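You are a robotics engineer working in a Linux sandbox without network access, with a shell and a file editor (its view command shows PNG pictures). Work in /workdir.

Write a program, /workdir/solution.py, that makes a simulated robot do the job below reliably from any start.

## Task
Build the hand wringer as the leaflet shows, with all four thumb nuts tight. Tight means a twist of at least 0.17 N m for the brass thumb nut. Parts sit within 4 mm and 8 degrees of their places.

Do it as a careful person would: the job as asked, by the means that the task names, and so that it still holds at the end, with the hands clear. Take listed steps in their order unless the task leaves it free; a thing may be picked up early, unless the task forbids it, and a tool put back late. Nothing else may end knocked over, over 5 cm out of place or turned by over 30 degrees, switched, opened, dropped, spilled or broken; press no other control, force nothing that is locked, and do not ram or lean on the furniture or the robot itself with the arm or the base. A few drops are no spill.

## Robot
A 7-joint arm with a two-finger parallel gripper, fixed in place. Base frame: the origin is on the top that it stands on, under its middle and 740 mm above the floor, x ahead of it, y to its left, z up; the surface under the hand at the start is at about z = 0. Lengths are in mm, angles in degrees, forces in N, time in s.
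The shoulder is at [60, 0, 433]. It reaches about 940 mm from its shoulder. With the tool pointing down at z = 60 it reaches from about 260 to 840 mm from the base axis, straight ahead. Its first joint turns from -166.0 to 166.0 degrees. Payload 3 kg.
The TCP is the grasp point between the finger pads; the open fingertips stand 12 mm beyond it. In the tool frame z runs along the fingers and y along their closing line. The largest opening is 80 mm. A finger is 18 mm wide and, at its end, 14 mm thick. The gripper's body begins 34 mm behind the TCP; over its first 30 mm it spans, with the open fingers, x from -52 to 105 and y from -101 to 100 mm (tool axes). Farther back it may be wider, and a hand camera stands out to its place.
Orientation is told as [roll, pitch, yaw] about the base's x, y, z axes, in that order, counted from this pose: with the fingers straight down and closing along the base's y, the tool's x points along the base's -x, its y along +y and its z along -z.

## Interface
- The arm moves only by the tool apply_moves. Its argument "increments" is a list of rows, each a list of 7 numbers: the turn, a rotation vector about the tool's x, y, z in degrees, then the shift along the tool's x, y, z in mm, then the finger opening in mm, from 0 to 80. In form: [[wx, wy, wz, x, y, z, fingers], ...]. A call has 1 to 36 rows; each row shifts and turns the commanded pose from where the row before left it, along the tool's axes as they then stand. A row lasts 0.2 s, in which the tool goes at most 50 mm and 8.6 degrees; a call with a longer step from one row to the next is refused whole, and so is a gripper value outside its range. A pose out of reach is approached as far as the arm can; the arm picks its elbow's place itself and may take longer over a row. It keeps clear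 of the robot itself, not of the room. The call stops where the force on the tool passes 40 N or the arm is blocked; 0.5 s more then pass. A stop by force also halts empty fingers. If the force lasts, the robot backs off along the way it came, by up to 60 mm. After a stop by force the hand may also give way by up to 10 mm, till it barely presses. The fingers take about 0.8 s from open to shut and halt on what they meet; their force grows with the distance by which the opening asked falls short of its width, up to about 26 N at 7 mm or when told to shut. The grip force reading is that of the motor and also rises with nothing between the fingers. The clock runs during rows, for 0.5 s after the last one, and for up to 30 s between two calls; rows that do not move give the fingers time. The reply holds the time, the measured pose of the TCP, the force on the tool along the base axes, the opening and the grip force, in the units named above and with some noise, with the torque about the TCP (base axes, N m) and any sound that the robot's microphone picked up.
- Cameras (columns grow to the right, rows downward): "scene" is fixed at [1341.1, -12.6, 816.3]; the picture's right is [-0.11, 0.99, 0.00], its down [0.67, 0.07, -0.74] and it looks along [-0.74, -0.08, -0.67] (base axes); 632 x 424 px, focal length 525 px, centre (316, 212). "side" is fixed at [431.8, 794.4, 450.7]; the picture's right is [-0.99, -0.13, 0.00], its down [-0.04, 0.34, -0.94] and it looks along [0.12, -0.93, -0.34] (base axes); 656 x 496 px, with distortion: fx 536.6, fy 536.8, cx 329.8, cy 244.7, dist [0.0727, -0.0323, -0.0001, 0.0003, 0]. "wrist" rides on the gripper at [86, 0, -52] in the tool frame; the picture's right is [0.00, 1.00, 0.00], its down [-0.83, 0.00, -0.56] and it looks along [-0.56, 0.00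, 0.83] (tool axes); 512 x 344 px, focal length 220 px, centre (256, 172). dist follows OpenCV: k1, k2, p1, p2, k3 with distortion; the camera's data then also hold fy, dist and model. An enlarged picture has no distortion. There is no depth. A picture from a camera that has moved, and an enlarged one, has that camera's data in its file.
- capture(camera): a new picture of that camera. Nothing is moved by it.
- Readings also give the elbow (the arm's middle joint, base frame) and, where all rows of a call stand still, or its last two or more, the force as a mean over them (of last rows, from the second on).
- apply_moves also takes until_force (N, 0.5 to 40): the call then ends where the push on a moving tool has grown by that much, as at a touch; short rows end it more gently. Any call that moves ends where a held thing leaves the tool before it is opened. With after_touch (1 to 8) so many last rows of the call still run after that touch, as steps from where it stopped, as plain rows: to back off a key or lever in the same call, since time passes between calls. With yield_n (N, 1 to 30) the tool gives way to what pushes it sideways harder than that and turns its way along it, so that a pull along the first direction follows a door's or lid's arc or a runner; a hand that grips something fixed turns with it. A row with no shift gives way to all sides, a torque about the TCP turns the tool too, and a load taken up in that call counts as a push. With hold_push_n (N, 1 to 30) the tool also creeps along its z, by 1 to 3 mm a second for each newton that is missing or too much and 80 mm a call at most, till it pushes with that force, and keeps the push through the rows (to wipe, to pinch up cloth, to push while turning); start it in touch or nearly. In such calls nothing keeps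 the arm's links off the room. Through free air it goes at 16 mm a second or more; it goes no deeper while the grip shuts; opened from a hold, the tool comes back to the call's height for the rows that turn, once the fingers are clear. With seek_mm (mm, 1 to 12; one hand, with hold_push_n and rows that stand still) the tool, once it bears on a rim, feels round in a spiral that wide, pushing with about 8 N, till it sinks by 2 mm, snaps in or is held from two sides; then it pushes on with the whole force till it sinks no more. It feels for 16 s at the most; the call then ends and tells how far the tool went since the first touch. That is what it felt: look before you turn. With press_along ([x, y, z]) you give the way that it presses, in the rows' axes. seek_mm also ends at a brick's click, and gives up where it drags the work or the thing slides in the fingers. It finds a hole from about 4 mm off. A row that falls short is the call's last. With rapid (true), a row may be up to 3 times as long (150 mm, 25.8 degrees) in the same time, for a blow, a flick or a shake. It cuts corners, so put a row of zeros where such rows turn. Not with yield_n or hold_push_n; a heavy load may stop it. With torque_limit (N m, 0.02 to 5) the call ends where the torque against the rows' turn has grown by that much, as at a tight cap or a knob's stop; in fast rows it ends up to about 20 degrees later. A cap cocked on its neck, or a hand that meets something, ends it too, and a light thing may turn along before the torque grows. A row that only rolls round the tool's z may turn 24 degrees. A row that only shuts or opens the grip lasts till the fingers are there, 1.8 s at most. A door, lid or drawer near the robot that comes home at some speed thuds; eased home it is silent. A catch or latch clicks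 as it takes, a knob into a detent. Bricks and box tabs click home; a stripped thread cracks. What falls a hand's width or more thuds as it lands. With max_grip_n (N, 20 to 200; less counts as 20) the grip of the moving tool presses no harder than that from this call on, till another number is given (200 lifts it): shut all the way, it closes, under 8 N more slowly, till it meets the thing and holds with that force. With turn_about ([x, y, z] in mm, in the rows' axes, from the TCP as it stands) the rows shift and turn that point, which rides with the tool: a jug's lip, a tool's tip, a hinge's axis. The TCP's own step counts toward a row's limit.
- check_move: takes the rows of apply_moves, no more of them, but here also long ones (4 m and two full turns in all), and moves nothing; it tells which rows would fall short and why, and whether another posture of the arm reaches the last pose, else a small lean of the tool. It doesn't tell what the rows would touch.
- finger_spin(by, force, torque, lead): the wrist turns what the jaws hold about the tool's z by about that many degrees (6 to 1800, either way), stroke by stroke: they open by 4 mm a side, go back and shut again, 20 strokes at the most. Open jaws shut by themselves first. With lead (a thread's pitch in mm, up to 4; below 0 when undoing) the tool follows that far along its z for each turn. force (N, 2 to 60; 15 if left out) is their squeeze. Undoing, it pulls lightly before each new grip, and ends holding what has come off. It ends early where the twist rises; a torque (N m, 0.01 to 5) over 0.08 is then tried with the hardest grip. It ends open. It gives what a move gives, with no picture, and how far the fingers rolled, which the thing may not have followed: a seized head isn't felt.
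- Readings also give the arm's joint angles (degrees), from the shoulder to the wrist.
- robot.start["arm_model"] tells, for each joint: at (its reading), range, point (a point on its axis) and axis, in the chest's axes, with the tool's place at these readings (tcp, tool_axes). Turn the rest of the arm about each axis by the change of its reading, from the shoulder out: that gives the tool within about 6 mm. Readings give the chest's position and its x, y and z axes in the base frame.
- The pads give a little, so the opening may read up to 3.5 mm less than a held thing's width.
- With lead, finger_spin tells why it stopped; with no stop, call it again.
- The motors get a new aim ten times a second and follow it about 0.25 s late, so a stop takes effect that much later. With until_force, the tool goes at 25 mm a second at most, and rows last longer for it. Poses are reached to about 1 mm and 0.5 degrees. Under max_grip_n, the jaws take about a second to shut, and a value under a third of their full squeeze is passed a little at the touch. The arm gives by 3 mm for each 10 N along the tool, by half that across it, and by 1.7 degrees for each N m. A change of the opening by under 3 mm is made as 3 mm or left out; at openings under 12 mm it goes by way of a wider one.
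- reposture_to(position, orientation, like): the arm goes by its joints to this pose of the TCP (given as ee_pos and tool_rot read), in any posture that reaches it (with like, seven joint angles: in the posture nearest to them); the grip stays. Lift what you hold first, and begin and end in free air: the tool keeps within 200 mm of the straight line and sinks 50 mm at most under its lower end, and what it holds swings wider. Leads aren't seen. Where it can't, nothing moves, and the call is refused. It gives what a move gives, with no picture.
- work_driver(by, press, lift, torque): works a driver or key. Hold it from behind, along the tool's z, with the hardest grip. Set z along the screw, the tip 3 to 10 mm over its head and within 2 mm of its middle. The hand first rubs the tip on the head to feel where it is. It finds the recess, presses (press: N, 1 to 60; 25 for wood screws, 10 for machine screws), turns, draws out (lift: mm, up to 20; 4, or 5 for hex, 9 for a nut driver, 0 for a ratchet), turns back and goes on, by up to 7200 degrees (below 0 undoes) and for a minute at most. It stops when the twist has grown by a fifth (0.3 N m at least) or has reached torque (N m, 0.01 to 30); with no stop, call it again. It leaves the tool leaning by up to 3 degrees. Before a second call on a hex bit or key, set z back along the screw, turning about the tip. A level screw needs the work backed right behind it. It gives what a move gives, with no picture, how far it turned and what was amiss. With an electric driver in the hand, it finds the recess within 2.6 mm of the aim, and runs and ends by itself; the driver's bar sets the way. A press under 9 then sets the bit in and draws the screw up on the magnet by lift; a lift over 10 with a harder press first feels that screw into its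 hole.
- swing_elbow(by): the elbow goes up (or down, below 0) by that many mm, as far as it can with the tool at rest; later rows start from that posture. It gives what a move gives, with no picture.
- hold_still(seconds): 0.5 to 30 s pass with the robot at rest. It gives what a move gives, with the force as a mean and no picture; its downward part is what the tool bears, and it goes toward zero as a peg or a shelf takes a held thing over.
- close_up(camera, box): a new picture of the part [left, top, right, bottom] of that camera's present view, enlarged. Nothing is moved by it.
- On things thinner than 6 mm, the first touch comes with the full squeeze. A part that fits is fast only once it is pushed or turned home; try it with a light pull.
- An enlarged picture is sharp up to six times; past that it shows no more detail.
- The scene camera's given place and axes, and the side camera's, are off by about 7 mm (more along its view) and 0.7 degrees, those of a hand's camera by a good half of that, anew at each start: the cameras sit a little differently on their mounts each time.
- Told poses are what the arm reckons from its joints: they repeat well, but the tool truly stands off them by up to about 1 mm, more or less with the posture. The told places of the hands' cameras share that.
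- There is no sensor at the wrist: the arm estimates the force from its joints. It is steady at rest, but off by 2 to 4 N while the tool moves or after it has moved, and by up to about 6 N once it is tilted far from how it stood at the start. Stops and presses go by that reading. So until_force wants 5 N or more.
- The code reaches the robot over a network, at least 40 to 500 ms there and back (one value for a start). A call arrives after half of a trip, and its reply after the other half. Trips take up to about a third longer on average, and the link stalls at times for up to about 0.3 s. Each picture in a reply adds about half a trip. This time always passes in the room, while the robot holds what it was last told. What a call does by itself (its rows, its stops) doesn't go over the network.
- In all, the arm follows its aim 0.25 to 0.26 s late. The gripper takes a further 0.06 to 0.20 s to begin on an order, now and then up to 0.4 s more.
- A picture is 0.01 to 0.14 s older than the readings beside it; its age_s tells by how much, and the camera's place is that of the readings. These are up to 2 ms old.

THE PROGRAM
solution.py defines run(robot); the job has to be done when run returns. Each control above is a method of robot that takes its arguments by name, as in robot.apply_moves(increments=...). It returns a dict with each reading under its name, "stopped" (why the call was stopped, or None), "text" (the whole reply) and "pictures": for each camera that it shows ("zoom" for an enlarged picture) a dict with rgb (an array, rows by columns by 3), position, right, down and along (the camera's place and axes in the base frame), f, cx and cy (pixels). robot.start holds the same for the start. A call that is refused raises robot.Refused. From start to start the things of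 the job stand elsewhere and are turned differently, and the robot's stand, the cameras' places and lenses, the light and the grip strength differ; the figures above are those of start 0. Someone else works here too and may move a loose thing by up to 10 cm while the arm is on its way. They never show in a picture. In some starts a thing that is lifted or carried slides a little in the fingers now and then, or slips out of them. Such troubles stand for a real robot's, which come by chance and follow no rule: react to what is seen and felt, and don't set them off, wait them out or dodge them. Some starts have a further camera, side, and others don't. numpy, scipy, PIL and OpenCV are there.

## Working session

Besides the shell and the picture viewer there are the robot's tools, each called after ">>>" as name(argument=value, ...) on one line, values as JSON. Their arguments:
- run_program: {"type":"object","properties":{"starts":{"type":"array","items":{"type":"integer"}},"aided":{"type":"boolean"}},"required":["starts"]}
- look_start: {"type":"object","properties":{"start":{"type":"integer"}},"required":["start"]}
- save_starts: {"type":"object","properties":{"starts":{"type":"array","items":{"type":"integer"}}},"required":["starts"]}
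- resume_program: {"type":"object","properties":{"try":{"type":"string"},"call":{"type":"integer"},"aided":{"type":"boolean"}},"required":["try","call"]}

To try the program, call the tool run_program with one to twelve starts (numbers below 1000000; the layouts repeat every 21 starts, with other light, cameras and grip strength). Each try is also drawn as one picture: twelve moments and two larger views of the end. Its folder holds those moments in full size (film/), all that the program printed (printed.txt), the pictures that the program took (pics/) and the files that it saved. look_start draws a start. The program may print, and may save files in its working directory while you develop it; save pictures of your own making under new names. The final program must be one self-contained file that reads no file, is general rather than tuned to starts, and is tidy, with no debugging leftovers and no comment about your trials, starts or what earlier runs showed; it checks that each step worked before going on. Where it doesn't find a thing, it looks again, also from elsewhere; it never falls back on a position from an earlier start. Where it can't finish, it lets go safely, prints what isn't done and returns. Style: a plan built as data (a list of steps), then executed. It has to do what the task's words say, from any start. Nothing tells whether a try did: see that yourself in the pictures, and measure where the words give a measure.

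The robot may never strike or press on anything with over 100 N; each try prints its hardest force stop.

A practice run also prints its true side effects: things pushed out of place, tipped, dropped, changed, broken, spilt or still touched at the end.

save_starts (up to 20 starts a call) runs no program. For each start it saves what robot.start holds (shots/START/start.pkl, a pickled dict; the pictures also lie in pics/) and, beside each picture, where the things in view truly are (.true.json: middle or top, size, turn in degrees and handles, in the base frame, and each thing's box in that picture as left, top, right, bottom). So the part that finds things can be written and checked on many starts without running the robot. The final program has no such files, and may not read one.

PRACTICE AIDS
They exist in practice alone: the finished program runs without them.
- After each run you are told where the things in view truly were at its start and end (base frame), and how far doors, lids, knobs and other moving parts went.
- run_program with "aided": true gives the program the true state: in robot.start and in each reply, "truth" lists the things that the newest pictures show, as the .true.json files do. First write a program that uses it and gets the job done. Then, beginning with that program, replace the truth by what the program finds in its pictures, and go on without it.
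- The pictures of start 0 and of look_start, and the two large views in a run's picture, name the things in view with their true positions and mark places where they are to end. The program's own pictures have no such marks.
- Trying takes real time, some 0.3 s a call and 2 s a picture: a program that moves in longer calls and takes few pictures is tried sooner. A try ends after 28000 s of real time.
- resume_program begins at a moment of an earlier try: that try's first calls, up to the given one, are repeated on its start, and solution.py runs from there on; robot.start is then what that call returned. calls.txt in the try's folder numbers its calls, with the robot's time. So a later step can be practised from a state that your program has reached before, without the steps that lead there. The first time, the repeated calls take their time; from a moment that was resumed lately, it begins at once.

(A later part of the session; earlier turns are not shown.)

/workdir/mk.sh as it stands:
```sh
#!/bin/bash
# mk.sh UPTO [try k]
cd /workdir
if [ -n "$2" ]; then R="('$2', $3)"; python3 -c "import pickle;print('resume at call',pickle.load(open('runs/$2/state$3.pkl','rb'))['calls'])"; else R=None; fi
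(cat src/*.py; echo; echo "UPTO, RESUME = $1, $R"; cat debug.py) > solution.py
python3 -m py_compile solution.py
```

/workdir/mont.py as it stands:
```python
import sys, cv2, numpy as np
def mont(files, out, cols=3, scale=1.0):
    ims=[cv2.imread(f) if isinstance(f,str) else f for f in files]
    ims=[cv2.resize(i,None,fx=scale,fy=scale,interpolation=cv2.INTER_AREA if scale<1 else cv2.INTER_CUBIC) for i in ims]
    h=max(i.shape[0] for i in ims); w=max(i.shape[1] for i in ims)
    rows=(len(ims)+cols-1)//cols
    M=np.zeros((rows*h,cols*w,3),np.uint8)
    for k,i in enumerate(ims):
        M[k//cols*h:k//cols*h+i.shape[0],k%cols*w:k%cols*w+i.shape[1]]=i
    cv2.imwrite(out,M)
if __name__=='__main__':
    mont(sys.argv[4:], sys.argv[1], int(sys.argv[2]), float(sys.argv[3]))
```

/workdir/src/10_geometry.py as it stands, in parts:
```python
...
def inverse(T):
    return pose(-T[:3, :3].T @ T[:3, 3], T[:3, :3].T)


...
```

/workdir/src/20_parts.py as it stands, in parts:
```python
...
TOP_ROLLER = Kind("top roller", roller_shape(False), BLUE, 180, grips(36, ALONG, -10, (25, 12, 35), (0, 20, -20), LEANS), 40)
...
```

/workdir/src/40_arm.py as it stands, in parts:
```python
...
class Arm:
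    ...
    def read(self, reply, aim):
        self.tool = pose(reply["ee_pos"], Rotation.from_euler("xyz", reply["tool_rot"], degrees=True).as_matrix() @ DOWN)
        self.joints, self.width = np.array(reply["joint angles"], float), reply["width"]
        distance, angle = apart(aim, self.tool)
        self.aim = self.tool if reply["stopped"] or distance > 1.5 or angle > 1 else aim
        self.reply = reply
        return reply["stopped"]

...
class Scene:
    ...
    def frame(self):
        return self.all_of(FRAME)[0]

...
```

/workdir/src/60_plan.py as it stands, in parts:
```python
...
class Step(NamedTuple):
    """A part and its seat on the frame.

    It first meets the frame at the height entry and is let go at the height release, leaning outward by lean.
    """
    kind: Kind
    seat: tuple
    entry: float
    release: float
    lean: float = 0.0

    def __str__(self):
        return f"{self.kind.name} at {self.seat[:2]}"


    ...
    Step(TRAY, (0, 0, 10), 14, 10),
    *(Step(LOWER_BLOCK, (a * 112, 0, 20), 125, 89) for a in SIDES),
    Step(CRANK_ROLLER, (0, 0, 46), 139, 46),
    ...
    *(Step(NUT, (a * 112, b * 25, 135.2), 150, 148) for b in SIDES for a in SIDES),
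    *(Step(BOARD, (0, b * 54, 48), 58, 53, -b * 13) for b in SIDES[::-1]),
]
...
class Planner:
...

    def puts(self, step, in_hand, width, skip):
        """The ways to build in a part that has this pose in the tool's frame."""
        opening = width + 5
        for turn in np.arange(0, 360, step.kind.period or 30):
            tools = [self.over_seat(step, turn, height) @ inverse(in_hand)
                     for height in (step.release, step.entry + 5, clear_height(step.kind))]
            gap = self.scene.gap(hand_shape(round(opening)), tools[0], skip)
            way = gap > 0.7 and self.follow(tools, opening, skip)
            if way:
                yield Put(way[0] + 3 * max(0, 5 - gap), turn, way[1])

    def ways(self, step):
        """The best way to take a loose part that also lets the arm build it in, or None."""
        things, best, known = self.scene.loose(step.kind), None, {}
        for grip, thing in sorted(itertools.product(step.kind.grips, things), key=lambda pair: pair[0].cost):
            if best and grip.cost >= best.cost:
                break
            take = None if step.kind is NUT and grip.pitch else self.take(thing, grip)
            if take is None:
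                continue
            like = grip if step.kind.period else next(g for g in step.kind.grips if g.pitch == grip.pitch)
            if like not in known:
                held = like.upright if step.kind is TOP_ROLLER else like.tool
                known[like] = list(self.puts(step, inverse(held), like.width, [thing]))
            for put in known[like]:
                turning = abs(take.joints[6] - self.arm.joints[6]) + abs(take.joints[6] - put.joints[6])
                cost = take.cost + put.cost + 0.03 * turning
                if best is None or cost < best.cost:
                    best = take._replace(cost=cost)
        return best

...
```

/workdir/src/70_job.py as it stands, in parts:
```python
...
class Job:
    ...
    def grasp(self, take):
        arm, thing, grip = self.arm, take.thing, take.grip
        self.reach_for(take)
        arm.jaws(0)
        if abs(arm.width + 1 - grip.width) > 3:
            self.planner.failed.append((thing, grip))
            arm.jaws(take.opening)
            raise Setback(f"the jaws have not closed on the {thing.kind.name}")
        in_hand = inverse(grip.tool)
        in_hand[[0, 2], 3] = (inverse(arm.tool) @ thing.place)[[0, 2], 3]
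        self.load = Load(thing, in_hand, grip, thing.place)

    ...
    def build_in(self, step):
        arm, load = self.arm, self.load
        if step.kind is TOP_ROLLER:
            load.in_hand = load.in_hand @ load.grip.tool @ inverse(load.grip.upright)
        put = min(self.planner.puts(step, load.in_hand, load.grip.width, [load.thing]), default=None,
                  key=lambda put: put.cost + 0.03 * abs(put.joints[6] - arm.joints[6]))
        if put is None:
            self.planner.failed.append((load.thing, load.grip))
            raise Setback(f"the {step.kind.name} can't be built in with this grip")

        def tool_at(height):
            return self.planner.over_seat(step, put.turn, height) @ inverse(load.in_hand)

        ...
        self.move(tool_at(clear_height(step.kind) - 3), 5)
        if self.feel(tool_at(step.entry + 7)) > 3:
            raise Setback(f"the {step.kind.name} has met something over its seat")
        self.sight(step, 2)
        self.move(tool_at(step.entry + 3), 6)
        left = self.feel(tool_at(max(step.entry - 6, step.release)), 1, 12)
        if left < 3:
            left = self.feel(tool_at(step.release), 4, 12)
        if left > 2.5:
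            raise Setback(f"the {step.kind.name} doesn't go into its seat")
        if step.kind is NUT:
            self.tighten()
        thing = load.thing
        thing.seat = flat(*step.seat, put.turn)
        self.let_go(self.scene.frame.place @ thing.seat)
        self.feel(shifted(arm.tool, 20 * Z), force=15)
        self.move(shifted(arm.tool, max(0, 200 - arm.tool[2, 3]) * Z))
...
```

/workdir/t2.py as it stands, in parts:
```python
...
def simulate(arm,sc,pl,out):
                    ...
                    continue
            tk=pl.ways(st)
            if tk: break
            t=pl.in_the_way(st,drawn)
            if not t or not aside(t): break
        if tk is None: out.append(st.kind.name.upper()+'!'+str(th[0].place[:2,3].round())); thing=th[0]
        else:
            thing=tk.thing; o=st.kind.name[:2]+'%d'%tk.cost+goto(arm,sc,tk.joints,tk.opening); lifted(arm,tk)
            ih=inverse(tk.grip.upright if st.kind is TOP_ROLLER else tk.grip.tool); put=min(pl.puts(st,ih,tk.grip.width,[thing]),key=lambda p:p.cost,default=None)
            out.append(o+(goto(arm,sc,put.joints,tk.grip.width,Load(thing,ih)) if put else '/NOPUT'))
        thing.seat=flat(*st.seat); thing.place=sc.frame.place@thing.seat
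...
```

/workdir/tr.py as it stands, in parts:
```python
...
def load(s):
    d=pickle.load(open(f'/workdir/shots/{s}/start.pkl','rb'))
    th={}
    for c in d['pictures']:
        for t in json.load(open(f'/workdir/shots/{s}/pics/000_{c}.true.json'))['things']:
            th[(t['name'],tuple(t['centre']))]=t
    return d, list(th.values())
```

```bash
cd /workdir/runs/015_start0; cut -c1-150 trace.txt | tail -n +21 | grep -v '^  ' | grep -v reposture | awk 'NR<32 && /fit/ {print $1,$3,$4,$5,$8,$9,$10;next} NR>=32'| head -100 | tail -92
```

```text
[29] 11 feed board score 0.94 at
[31] 12 feed board score 0.76 at
[33] 13 drip tray score 0.09 at
[33] 14 crank roller score 0.13 at
[35] 15 drip tray score 0.10 at
[35] 16 crank roller score 0.20 at
[37] 17 rubber buffer score 0.84 at
[39] 18 rubber buffer score 0.83 at
[41] 19 lower block score 0.79 at
[41] 20 thumb nut score 0.26 at
[43] 21 lower block score 0.82 at
[43] 22 thumb nut score 0.29 at
[45] 23 thumb nut score 0.71 at
[47] 24 thumb nut score 0.82 at
[49] 25 thumb nut score 0.24 at
[51] 26 thumb nut score 0.23 at
[53] 27 upper block score 0.85 at
[55] 28 upper block score 0.89 at
[60] 29 top roller score 0.79 at
[62] 30 drip tray score 0.41 at
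[62] 31 crank roller score 0.78 at
[67] 32 drip tray score 0.69 at
[69] 33 yoke pic 0.81 at [364.83
[71] 34 yoke pic 0.79 at [406.61
[73] 35 thumb nut score 0.77 at
[75] 36 thumb nut score 0.75 at
[79] 37 drip tray score 0.87 at
[82]    apply_moves 1  t109 [249.8  60.7  19. ] [ 0.  20.  64.7] F [-0.4 -0.1  1. ] w 55.3   
[83]    apply_moves 7 25 t111 [249.6  60.6  49.3] [ 0.  20.  64.7] F [ 0.2 -0.9 -0.3] w 55.3   
[84]    apply_moves 13  t114 [325.3  85.1 214.1] [ 0.1 20.  64.7] F [ 0.2 -0.5 -0.5] w 55.3   
[86]    apply_moves 3  t118 [ 529.  -206.5  184.3] [  0.1  20.1 -44.3] F [ 1.3 -0.5 -0.7] w 55.3   
[88] fit 38 drip tray pic 33 score 0.73 at [ 529.5  -205.73  164.75] yaw -44.3 d [ 0.1   0.4  -0.24] [ 0.08 -0.34  0.12] 0.0s
[88] fit 39 drip tray pic 33 score 0.73 at [ 529.47 -205.68  164.54] yaw -44.3 d [ 0.03  0.43 -0.45] [ 0.14 -0.28  0.12] 0.1s
[88] fit 40 frame pic 33 score 0.66 at [ 529.83 -207.34   -0.08] yaw 135.7 d [-0.62  0.28 -0.08] [-0.01  0.01  0.05] 0.4s
[89]    apply_moves 1  t121 [ 529.  -207.5  181. ] [  0.1  20.1 -44.3] F [ 1.  -0.1 -1. ] w 55.3   
[90]    apply_moves 29 10.0 t127 [ 529.  -207.2   38.4] [ -0.2  20.4 -44.5] F [ 1.1  0.  -0.3] w 55.3   
[92] fit 41 drip tray pic 34 score 0.75 at [ 529.56 -206.28   19.71] yaw -44.3 d [ 0.16 -0.12  0.09] [-0.14  0.07  0.01] 0.1s
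[92] fit 42 drip tray pic 34 score 0.74 at [ 529.56 -206.34   19.88] yaw -44.3 d [ 0.2  -0.16  0.26] [-0.25 -0.   -0.01] 0.2s
[92] fit 43 frame pic 34 score 0.81 at [ 529.94 -206.9    -0.49] yaw 135.7 d [ 0.23 -0.39 -0.49] [-0.04 -0.   -0.06] 0.2s
[93]    apply_moves 1  t130 [ 529.1 -207.2   36.5] [  0.2  20.1 -44.3] F [ 1.   0.  -0.4] w 55.3   
[94]    apply_moves 8 12 t132 [ 529.6 -207.2   29.9] [  0.1  20.1 -44.3] F [-0.2  0.   1.3] w 55.3   
[95]    apply_moves 1 12 t133 [ 529.5 -207.2   29.9] [  0.1  20.1 -44.3] F [0.2 0.1 1.3] w 55.3   
[96]    apply_moves 1  t134 [ 529.5 -206.7   29.8] [  0.1  20.  -44.3] F [0.1 0.5 1. ] w 60.6   
[97]    apply_moves 5 15 t136 [ 529.6 -206.6   50. ] [  0.1  20.  -44.3] F [ 0.5 -0.1 -0.3] w 60.6   
[98]    apply_moves 11  t139 [ 528.5 -207.2  200.5] [  0.   20.  -44.4] F [ 0.7 -0.9 -0.8] w 60.6   
[101] fit 44 drip tray pic 35 score 0.87 at [ 529.67 -206.41   10.16] yaw -44.4 d [-0.53  0.18  0.65] [-0.2   0.24 -0.09] 0.2s
[101] STEP 1 lower block at (-112, 0)
[102]    apply_moves 1  t143 [ 534.5 -205.4  180.8] [ -0.1  20.  -53.6] F [ 0.7 -1.3  0.5] w 34.6   
[105] fit 45 lower block pic 36 score 0.75 at [545.43  65.28   0.4 ] yaw -55.6 d [-0.02  0.56  0.4 ] [ 0.21 -0.01  0.06] 0.2s
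[106]    apply_moves 3  t148 [545.6  65.4  53.6] [-0.1  0.1 34.1] F [ 0. -1.  1.] w 34.6   
[107]    apply_moves 8 10.0 t150 [545.8  65.4  14.1] [-0.1  0.1 34.1] F [ 1.1 -0.8  0.9] w 34.6   
[108]    apply_moves 1  t151 [545.9  65.4  14.2] [-0.2  0.  34.1] F [ 1.2 -1.   1.1] w 22.2   
[109]    apply_moves 6 25 t153 [546.   65.8  43.3] [-0.1  0.1 34.1] F [ 0.7 -0.5 -1.4] w 22.2   
[111]    apply_moves 4  t157 [ 610.  -284.7  178.6] [-0.3 -0.1 45.4] F [ 1.4 -0.5 -0.3] w 22.2   
[113] fit 46 lower block pic 37 score 0.89 at [ 609.96 -285.46  164.39] yaw -44.8 d [-0.1  -0.07 -0.11] [-0.01  0.19 -0.12] 0.0s
[113] fit 47 lower block pic 37 score 0.89 at [ 609.96 -285.45  164.38] yaw -44.8 d [-0.11 -0.06 -0.12] [-0.03  0.26 -0.1 ] 0.2s
[113] fit 48 frame pic 37 score 0.74 at [ 530.03 -205.76    0.05] yaw 135.6 d [ 0.72 -0.88  0.05] [-0.06 -0.05 -0.03] 0.3s
[114]    apply_moves 1  t160 [ 609.9 -283.7  176.3] [-0.3 -0.1 45.9] F [ 1.2 -0.3  0.1] w 22.2   
[115]    apply_moves 7 10.0 t162 [ 610.4 -283.6  145.2] [-0.2 -0.1 45.9] F [ 1.6 -0.5 -0.2] w 22.2   
[117] fit 49 lower block pic 38 score 0.82 at [ 610.5  -284.56  131.24] yaw -44.4 d [ 0.01 -0.05  0.04] [ 0.    0.14 -0.09] 0.1s
[117] fit 50 lower block pic 38 score 0.83 at [ 610.48 -284.55  131.25] yaw -44.3 d [ 0.   -0.06  0.04] [ 0.01  0.19 -0.06] 0.2s
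[117] fit 51 frame pic 38 score 0.79 at [ 530.16 -205.97   -0.07] yaw 135.7 d [-0.24  0.06 -0.07] [-0.12 -0.06  0.04] 0.2s
[118]    apply_moves 1  t164 [ 610.8 -284.   141.7] [-0.2 -0.1 45.9] F [1.3 1.4 0.2] w 22.2   
[119]    apply_moves 9 12 t167 [ 610.7 -283.9  133. ] [-0.3 -0.1 45.9] F [0.7 1.  0.2] w 22.2   
[120]    apply_moves 8 12 t169 [ 610.5 -284.   103.2] [-0.2 -0.1 45.9] F [ 0.8 -0.7  1.1] w 22.2   
[121]    apply_moves 1  t171 [ 610.5 -284.   103.3] [-0.2 -0.1 45.9] F [ 0.8 -0.5  1.6] w 28.2   
[122]    apply_moves 5 15 t172 [ 610.6 -284.2  123. ] [-0.2 -0.1 45.9] F [ 0.7 -0.5 -0.2] w 28.2   
[123]    apply_moves 6  t174 [ 610.6 -284.6  199.8] [-0.2 -0.1 45.9] F [ 1.3 -0.4 -1.5] w 28.2   
[125]    apply_moves 7  t179 [ 638.3 -337.2  133.6] [  0.  -15.  122.6] F [ 0.9 -0.6  0.8] w 28.2   
[127] fit 52 lower block pic 39 score 0.89 at [ 608.5  -283.62   20.57] yaw -45.0 d [-1.72 -0.76  0.76] [ 0.5   0.89 -0.62] 0.1s
[127] STEP 2 lower block at (112, 0)
[128]    apply_moves 1  t182 [ 638.3 -337.1  133.8] [  0.  -15.  122.6] F [ 0.9 -0.8  0.5] w 35.2   
[129]    apply_moves 6  t184 [ 638.4 -337.1  215.2] [  0.  -15.  122.6] F [ 0.7 -0.6  0. ] w 35.2   
[131]    apply_moves 12  t190 [498.8  99.1  79.6] [ 0.   0.2 70.6] F [ 0.7 -1.6  0.8] w 35.2   
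[133] fit 53 lower block pic 40 score 0.84 at [499.41  99.96   0.15] yaw -19.3 d [-0.28  0.75  0.15] [ 0.1  -0.03  0.13] 0.1s
[134]    apply_moves 3  t193 [499.3 100.7  53.5] [ 0.   0.2 70.6] F [ 1.1 -1.   0.1] w 35.2   
[135]    apply_moves 8 10.0 t195 [499.2 100.4  13.6] [ 0.   0.2 70.6] F [ 0.3 -0.4  0.6] w 35.2   
[136]    apply_moves 1  t196 [499.2 100.4  13.6] [ 0.   0.2 70.6] F [ 0.7 -0.4  0.7] w 22.2   
[137]    apply_moves 6 25 t198 [498.9 100.   44. ] [ 0.   0.2 70.6] F [ 0.4 -0.2 -1.3] w 22.2   
[137] SETBACK the lower block can't be built in with this grip
[137] Traceback (most recent call last):
<run_path>.Setback: the lower block can't be built in with this grip
```

```bash
cd /workdir; python3 - <<'E'
s=open('src/60_plan.py').read()
s=s.replace('''    It first meets the frame at the height entry and is let go at the height release, leaning outward by lean.
''','''    It first meets the frame at the height entry and is let go at the height release, or up to slack higher,
    leaning outward by lean.
''')
s=s.replace("    lean: float = 0.0\n","    slack: float = 2.5\n    lean: float = 0.0\n")
s=s.replace("125, 89) for","125, 90, 20) for").replace("58, 53, -b * 13)","58, 53, 2, -b * 13)")
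s=s.replace('''    def puts(self, step, in_hand, width, skip):
        """The ways to build in a part that has this pose in the tool's frame."""
        opening = width + 5
''','''    def puts(self, step, grip, skip):
        """The ways to build in a part that is held with this grip; the top roller may go in at any roll."""
        in_hand, opening = inverse(grip.upright if step.kind is TOP_ROLLER else grip.tool), grip.width + 5
''')
s=s.replace('''                held = like.upright if step.kind is TOP_ROLLER else like.tool
                known[like] = list(self.puts(step, inverse(held), like.width, [thing]))
''','''                known[like] = list(self.puts(step, like, [thing]))
''')
open('src/60_plan.py','w').write(s)
s=open('src/70_job.py').read()
s=s.replace('''        put = min(self.planner.puts(step, load.in_hand, load.grip.width, [load.thing]), default=None,''','''        put = min(self.planner.puts(step, load.grip, [load.thing]), default=None,''')
s=s.replace("if left > 2.5:","if left > step.slack:")
s=s.replace('''        in_hand = inverse(grip.tool)
        in_hand[[0, 2], 3] = (inverse(arm.tool) @ thing.place)[[0, 2], 3]
''','''        in_hand = inverse(arm.tool) @ thing.place if thing.kind.period else inverse(grip.tool)
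        in_hand[:3, 3] = (inverse(arm.tool) @ thing.place)[:3, 3]
        in_hand[1, 3] = inverse(grip.tool)[1, 3]
''') if False else s
open('src/70_job.py','w').write(s)
s=open('t2.py').read()
s=s.replace("pl.puts(st,ih,tk.grip.width,[thing])","pl.puts(st,tk.grip,[thing])")
open('t2.py','w').write(s)
E
grep -n "ROUND\|round" src/20_parts.py | head; ./mk.sh 99 015_start0 2
```

```text
168:    """period is the turn after which a part looks the same (0 if round); it lies at the height rest."""
191:ALONG, ACROSS, ROUND = (0, 180), (90, -90), range(0, 360, 15)
207:BUFFER = Kind("rubber buffer", ring_shape(9.48, 16, 1.2, 4.46), RED, 0, grips(19, ROUND, 3.5))
210:NUT = Kind("thumb nut", ring_shape(11.8, 14, 0.8, 3.45), BRASS, 0, grips(23.5, ROUND, 3.5))
resume at call 127
```

```bash
cd /workdir; sed -i 's/step.kind.period or 30/step.kind.period or 15/' src/60_plan.py; ./mk.sh 99 015_start0 2
```

```text
resume at call 127
```

>>> resume_program(try="015_start0", call=127, aided=true)

```text
start 0: the program ran to its end; ended at 242 s after 34 calls; force stops 0; side effects: none; picture: runs/016_start0/film.png
truly, at the start (base frame, mm): wringer frame middle [528.0, -207.0, 75.0], turned 136.0 degrees; drip tray middle [248.0, 60.0, 7.0], turned -115.0 degrees; crank roller middle [790.0, -441.0, 40.0], turned -113.0 degrees; top roller middle [735.0, -387.0, 40.0], turned -113.0 degrees; lower block middle [543.0, 64.0, 7.0], turned 124.0 degrees; upper block middle [551.0, -76.0, 11.0], turned 141.0 degrees; rubber buffer middle [460.0, 1.0, 8.0], turned 165.0 degrees; cheek yoke middle [404.0, -39.0, 5.0], turned -140.0 degrees; feed board middle [765.0, -137.0, 5.0], turned 134.0 degrees; lower block middle [498.0, 98.0, 7.0], turned 161.0 degrees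; upper block middle [423.0, 21.0, 11.0], turned 136.0 degrees; rubber buffer middle [457.0, 137.0, 8.0], turned 136.0 degrees; cheek yoke middle [362.0, -58.0, 5.0], turned -129.0 degrees; feed board middle [702.0, -166.0, 5.0], turned 137.0 degrees; brass thumb nut middle [345.0, -117.0, 7.0], turned 149.0 degrees; brass thumb nut middle [283.0, -34.0, 7.0], turned 125.0 degrees
truly, at the end (base frame, mm): wringer frame middle [528.0, -207.0, 75.0], turned 136.0 degrees; drip tray middle [528.0, -207.0, 17.0], turned 136.0 degrees; crank roller middle [790.0, -441.0, 40.0], turned -113.0 degrees; top roller middle [735.0, -387.0, 40.0], turned -113.0 degrees; lower block middle [608.0, -286.0, 27.0], turned 136.0 degrees; upper block middle [551.0, -76.0, 11.0], turned 141.0 degrees; rubber buffer middle [460.0, 1.0, 8.0], turned 165.0 degrees; cheek yoke middle [404.0, -39.0, 5.0], turned -140.0 degrees; feed board middle [765.0, -137.0, 5.0], turned 134.0 degrees; lower block middle [448.0, -129.0, 27.0], turned 136.0 degrees; upper block middle [423.0, 21.0, 11.0], turned 136.0 degrees; rubber buffer middle [457.0, 137.0, 8.0], turned 136.0 degrees; cheek yoke middle [362.0, -58.0, 5.0], turned -129.0 degrees; feed board middle [702.0, -166.0, 5.0], turned 137.0 degrees; brass thumb nut middle [345.0, -117.0, 7.0], turned 149.0 degrees; brass thumb nut middle [283.0, -34.0, 7.0], turned 125.0 degrees
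f.grasp(take)
    ~~~~~~~~~~^^^^^^
  File "solution.py", line 1584, in grasp
    self.reach_for(take)
    ~~~~~~~~~~~~~~^^^^^^
  File "solution.py", line 1573, in reach_for
    raise Setback(f"the {thing.kind.name} can't be taken this way")
<run_path>.Setback: the top roller can't be taken this way

calls 161 real 59
```

```bash
cd /workdir/runs/016_start0; cut -c1-150 trace.txt | grep -v '^  ' | tail -22;  python3 ../../mont.py /workdir/v/a.png 3 1 fits/00[1,3,4,6,7,8].jpg
```

```text
[144]    apply_moves 6 10.0 t209 [ 450.  -127.9  146.3] [ 0.1 -0.1 45.6] F [1.1 0.2 0.1] w 22.2   
[146] fit 4 lower block pic 2 score 0.86 at [ 450.49 -127.68  131.56] yaw -44.5 d [0.01 0.01 0.01] [-0.04  0.02  0.  ] 0.0s
[146] fit 5 lower block pic 2 score 0.86 at [ 450.47 -127.7   131.57] yaw -44.5 d [ 0.02 -0.02  0.02] [-0.06  0.01 -0.  ] 0.2s
[146] fit 6 frame pic 2 score 0.89 at [ 530.48 -205.38   -0.61] yaw 135.7 d [ 0.1  -0.3  -0.61] [-0.06  0.01  0.  ] 0.2s
[147]    apply_moves 1  t212 [ 450.2 -127.8  142.1] [ 0.1 -0.1 45.6] F [ 1.1  0.4 -0.1] w 22.2   
[148]    apply_moves 9 12 t214 [ 450.  -127.7  132.7] [ 0.1 -0.1 45.6] F [ 1.6 -0.3  1.5] w 22.2   
[149]    apply_moves 8 12 t216 [ 450.  -127.5  103.7] [ 0.1 -0.1 45.6] F [ 0.6 -0.2  0.6] w 22.2   
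[150]    apply_moves 1  t217 [ 450.  -127.5  103.7] [ 0.1 -0.1 45.6] F [ 0.7 -0.2  1.2] w 28.2   
[151]    apply_moves 5 15 t219 [ 450.  -127.5  124. ] [ 0.1 -0.1 45.6] F [ 1.1  0.  -0.3] w 28.2   
[152]    apply_moves 6  t221 [ 449.5 -127.6  199.7] [ 0.1  0.  45.7] F [ 0.1 -0.5 -0.9] w 28.2   
[153]    reposture_to 0  t224 [ 482.8 -157.   214.9] [  0.1  35.1 -47.9] F [-0.2  0.   0.3] w 28.2   
[154]    apply_moves 7  t226 [ 483.5 -156.5  141.8] [  0.2  35.1 -47.8] F [1.1 0.3 1. ] w 28.2   
[156] fit 7 lower block pic 3 score 0.76 at [ 449.65 -128.78   21.85] yaw -44.2 d [ 0.65 -1.52  2.48] [ 0.52 -1.87  0.04] 0.1s
[156] STEP 3 crank roller at (0, 0)
[157]    apply_moves 1  t235 [ 483.2 -156.4  141.4] [  0.2  35.1 -47.9] F [1.2 0.3 1.3] w 48.2   
[158]    apply_moves 5  t237 [ 482.9 -157.1  214.9] [  0.1  35.  -47.9] F [-0.4  1.1  0. ] w 48.2   
[159]    reposture_to 0  t240 [ 726.  -407.6  161.7] [ 0.  -0.1 66.8] F [1.  0.4 0.6] w 48.2   
[161] fit 8 top roller pic 4 score 0.83 at [ 737.   -384.74   39.92] yaw 66.6 d [ 0.43 -0.76 -0.08] [ 0.   -0.    0.08] 0.1s
[161] SETBACK the top roller can't be taken this way
[161] Traceback (most recent call last):
<run_path>.Setback: the top roller can't be taken this way
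```

View /workdir/v/a.png

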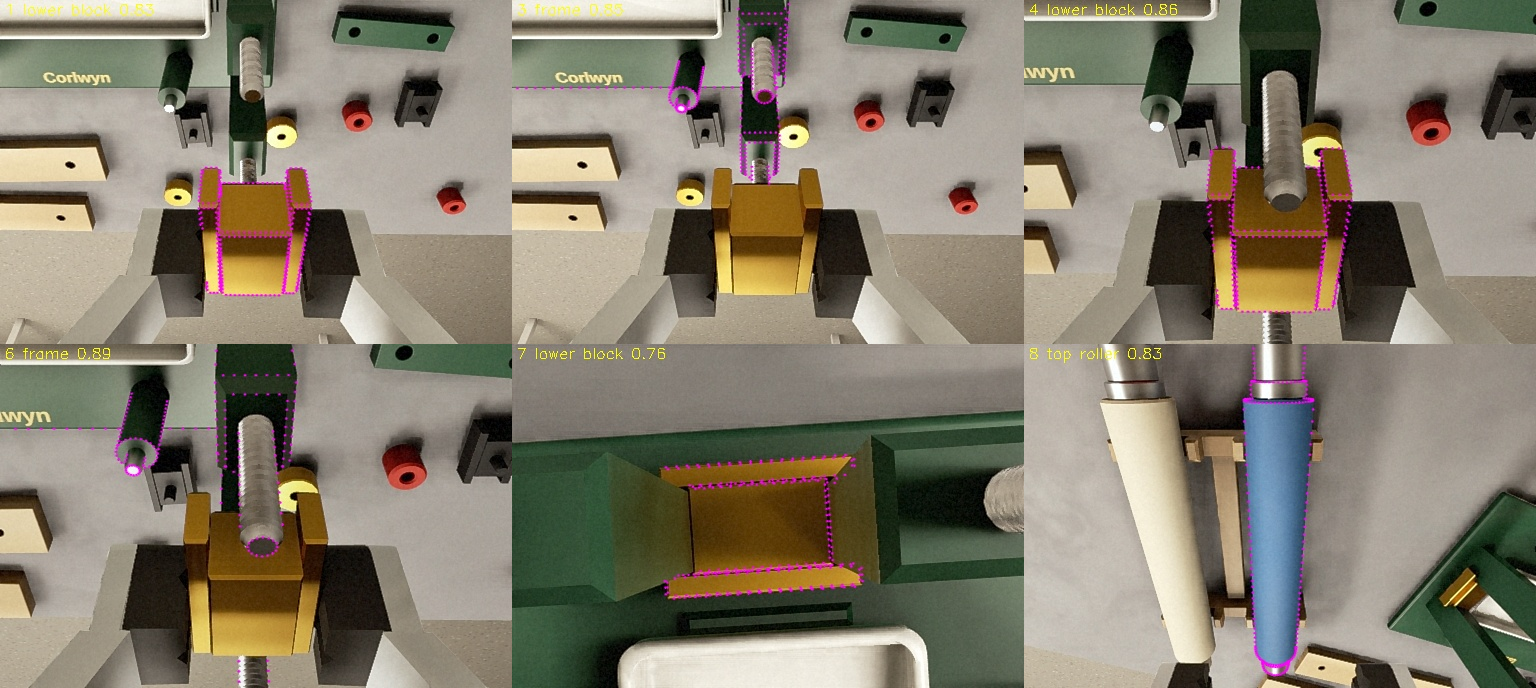

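```bash
cd /workdir && ls && wc -l src/*.py debug.py
```

```text
__pycache__
ba1.py
c1.py
c2.py
dbg.py
debug.py
dev.py
e1.py
e2.py
e3.py
e4.py
e5.py
e6.py
f1.py
f2.py
f3.py
f4.py
f5.py
f6.py
f7.py
f8.py
geo.py
grid.py
kin.py
leaf.pkl
lib0.py
mk.sh
mont.py
pics
runs
shots
showlog.py
solution.py
src
src_bak1
start0
t1.py
t2.py
t3.py
t4.py
t5.py
t6.py
t7.py
t8.py
t9.py
t_v.py
tr.py
v
  239 src/10_geometry.py
  235 src/20_parts.py
  223 src/30_vision.py
  239 src/40_arm.py
  222 src/50_eyes.py
  247 src/60_plan.py
  326 src/70_job.py
   81 debug.py
 1812 total
```

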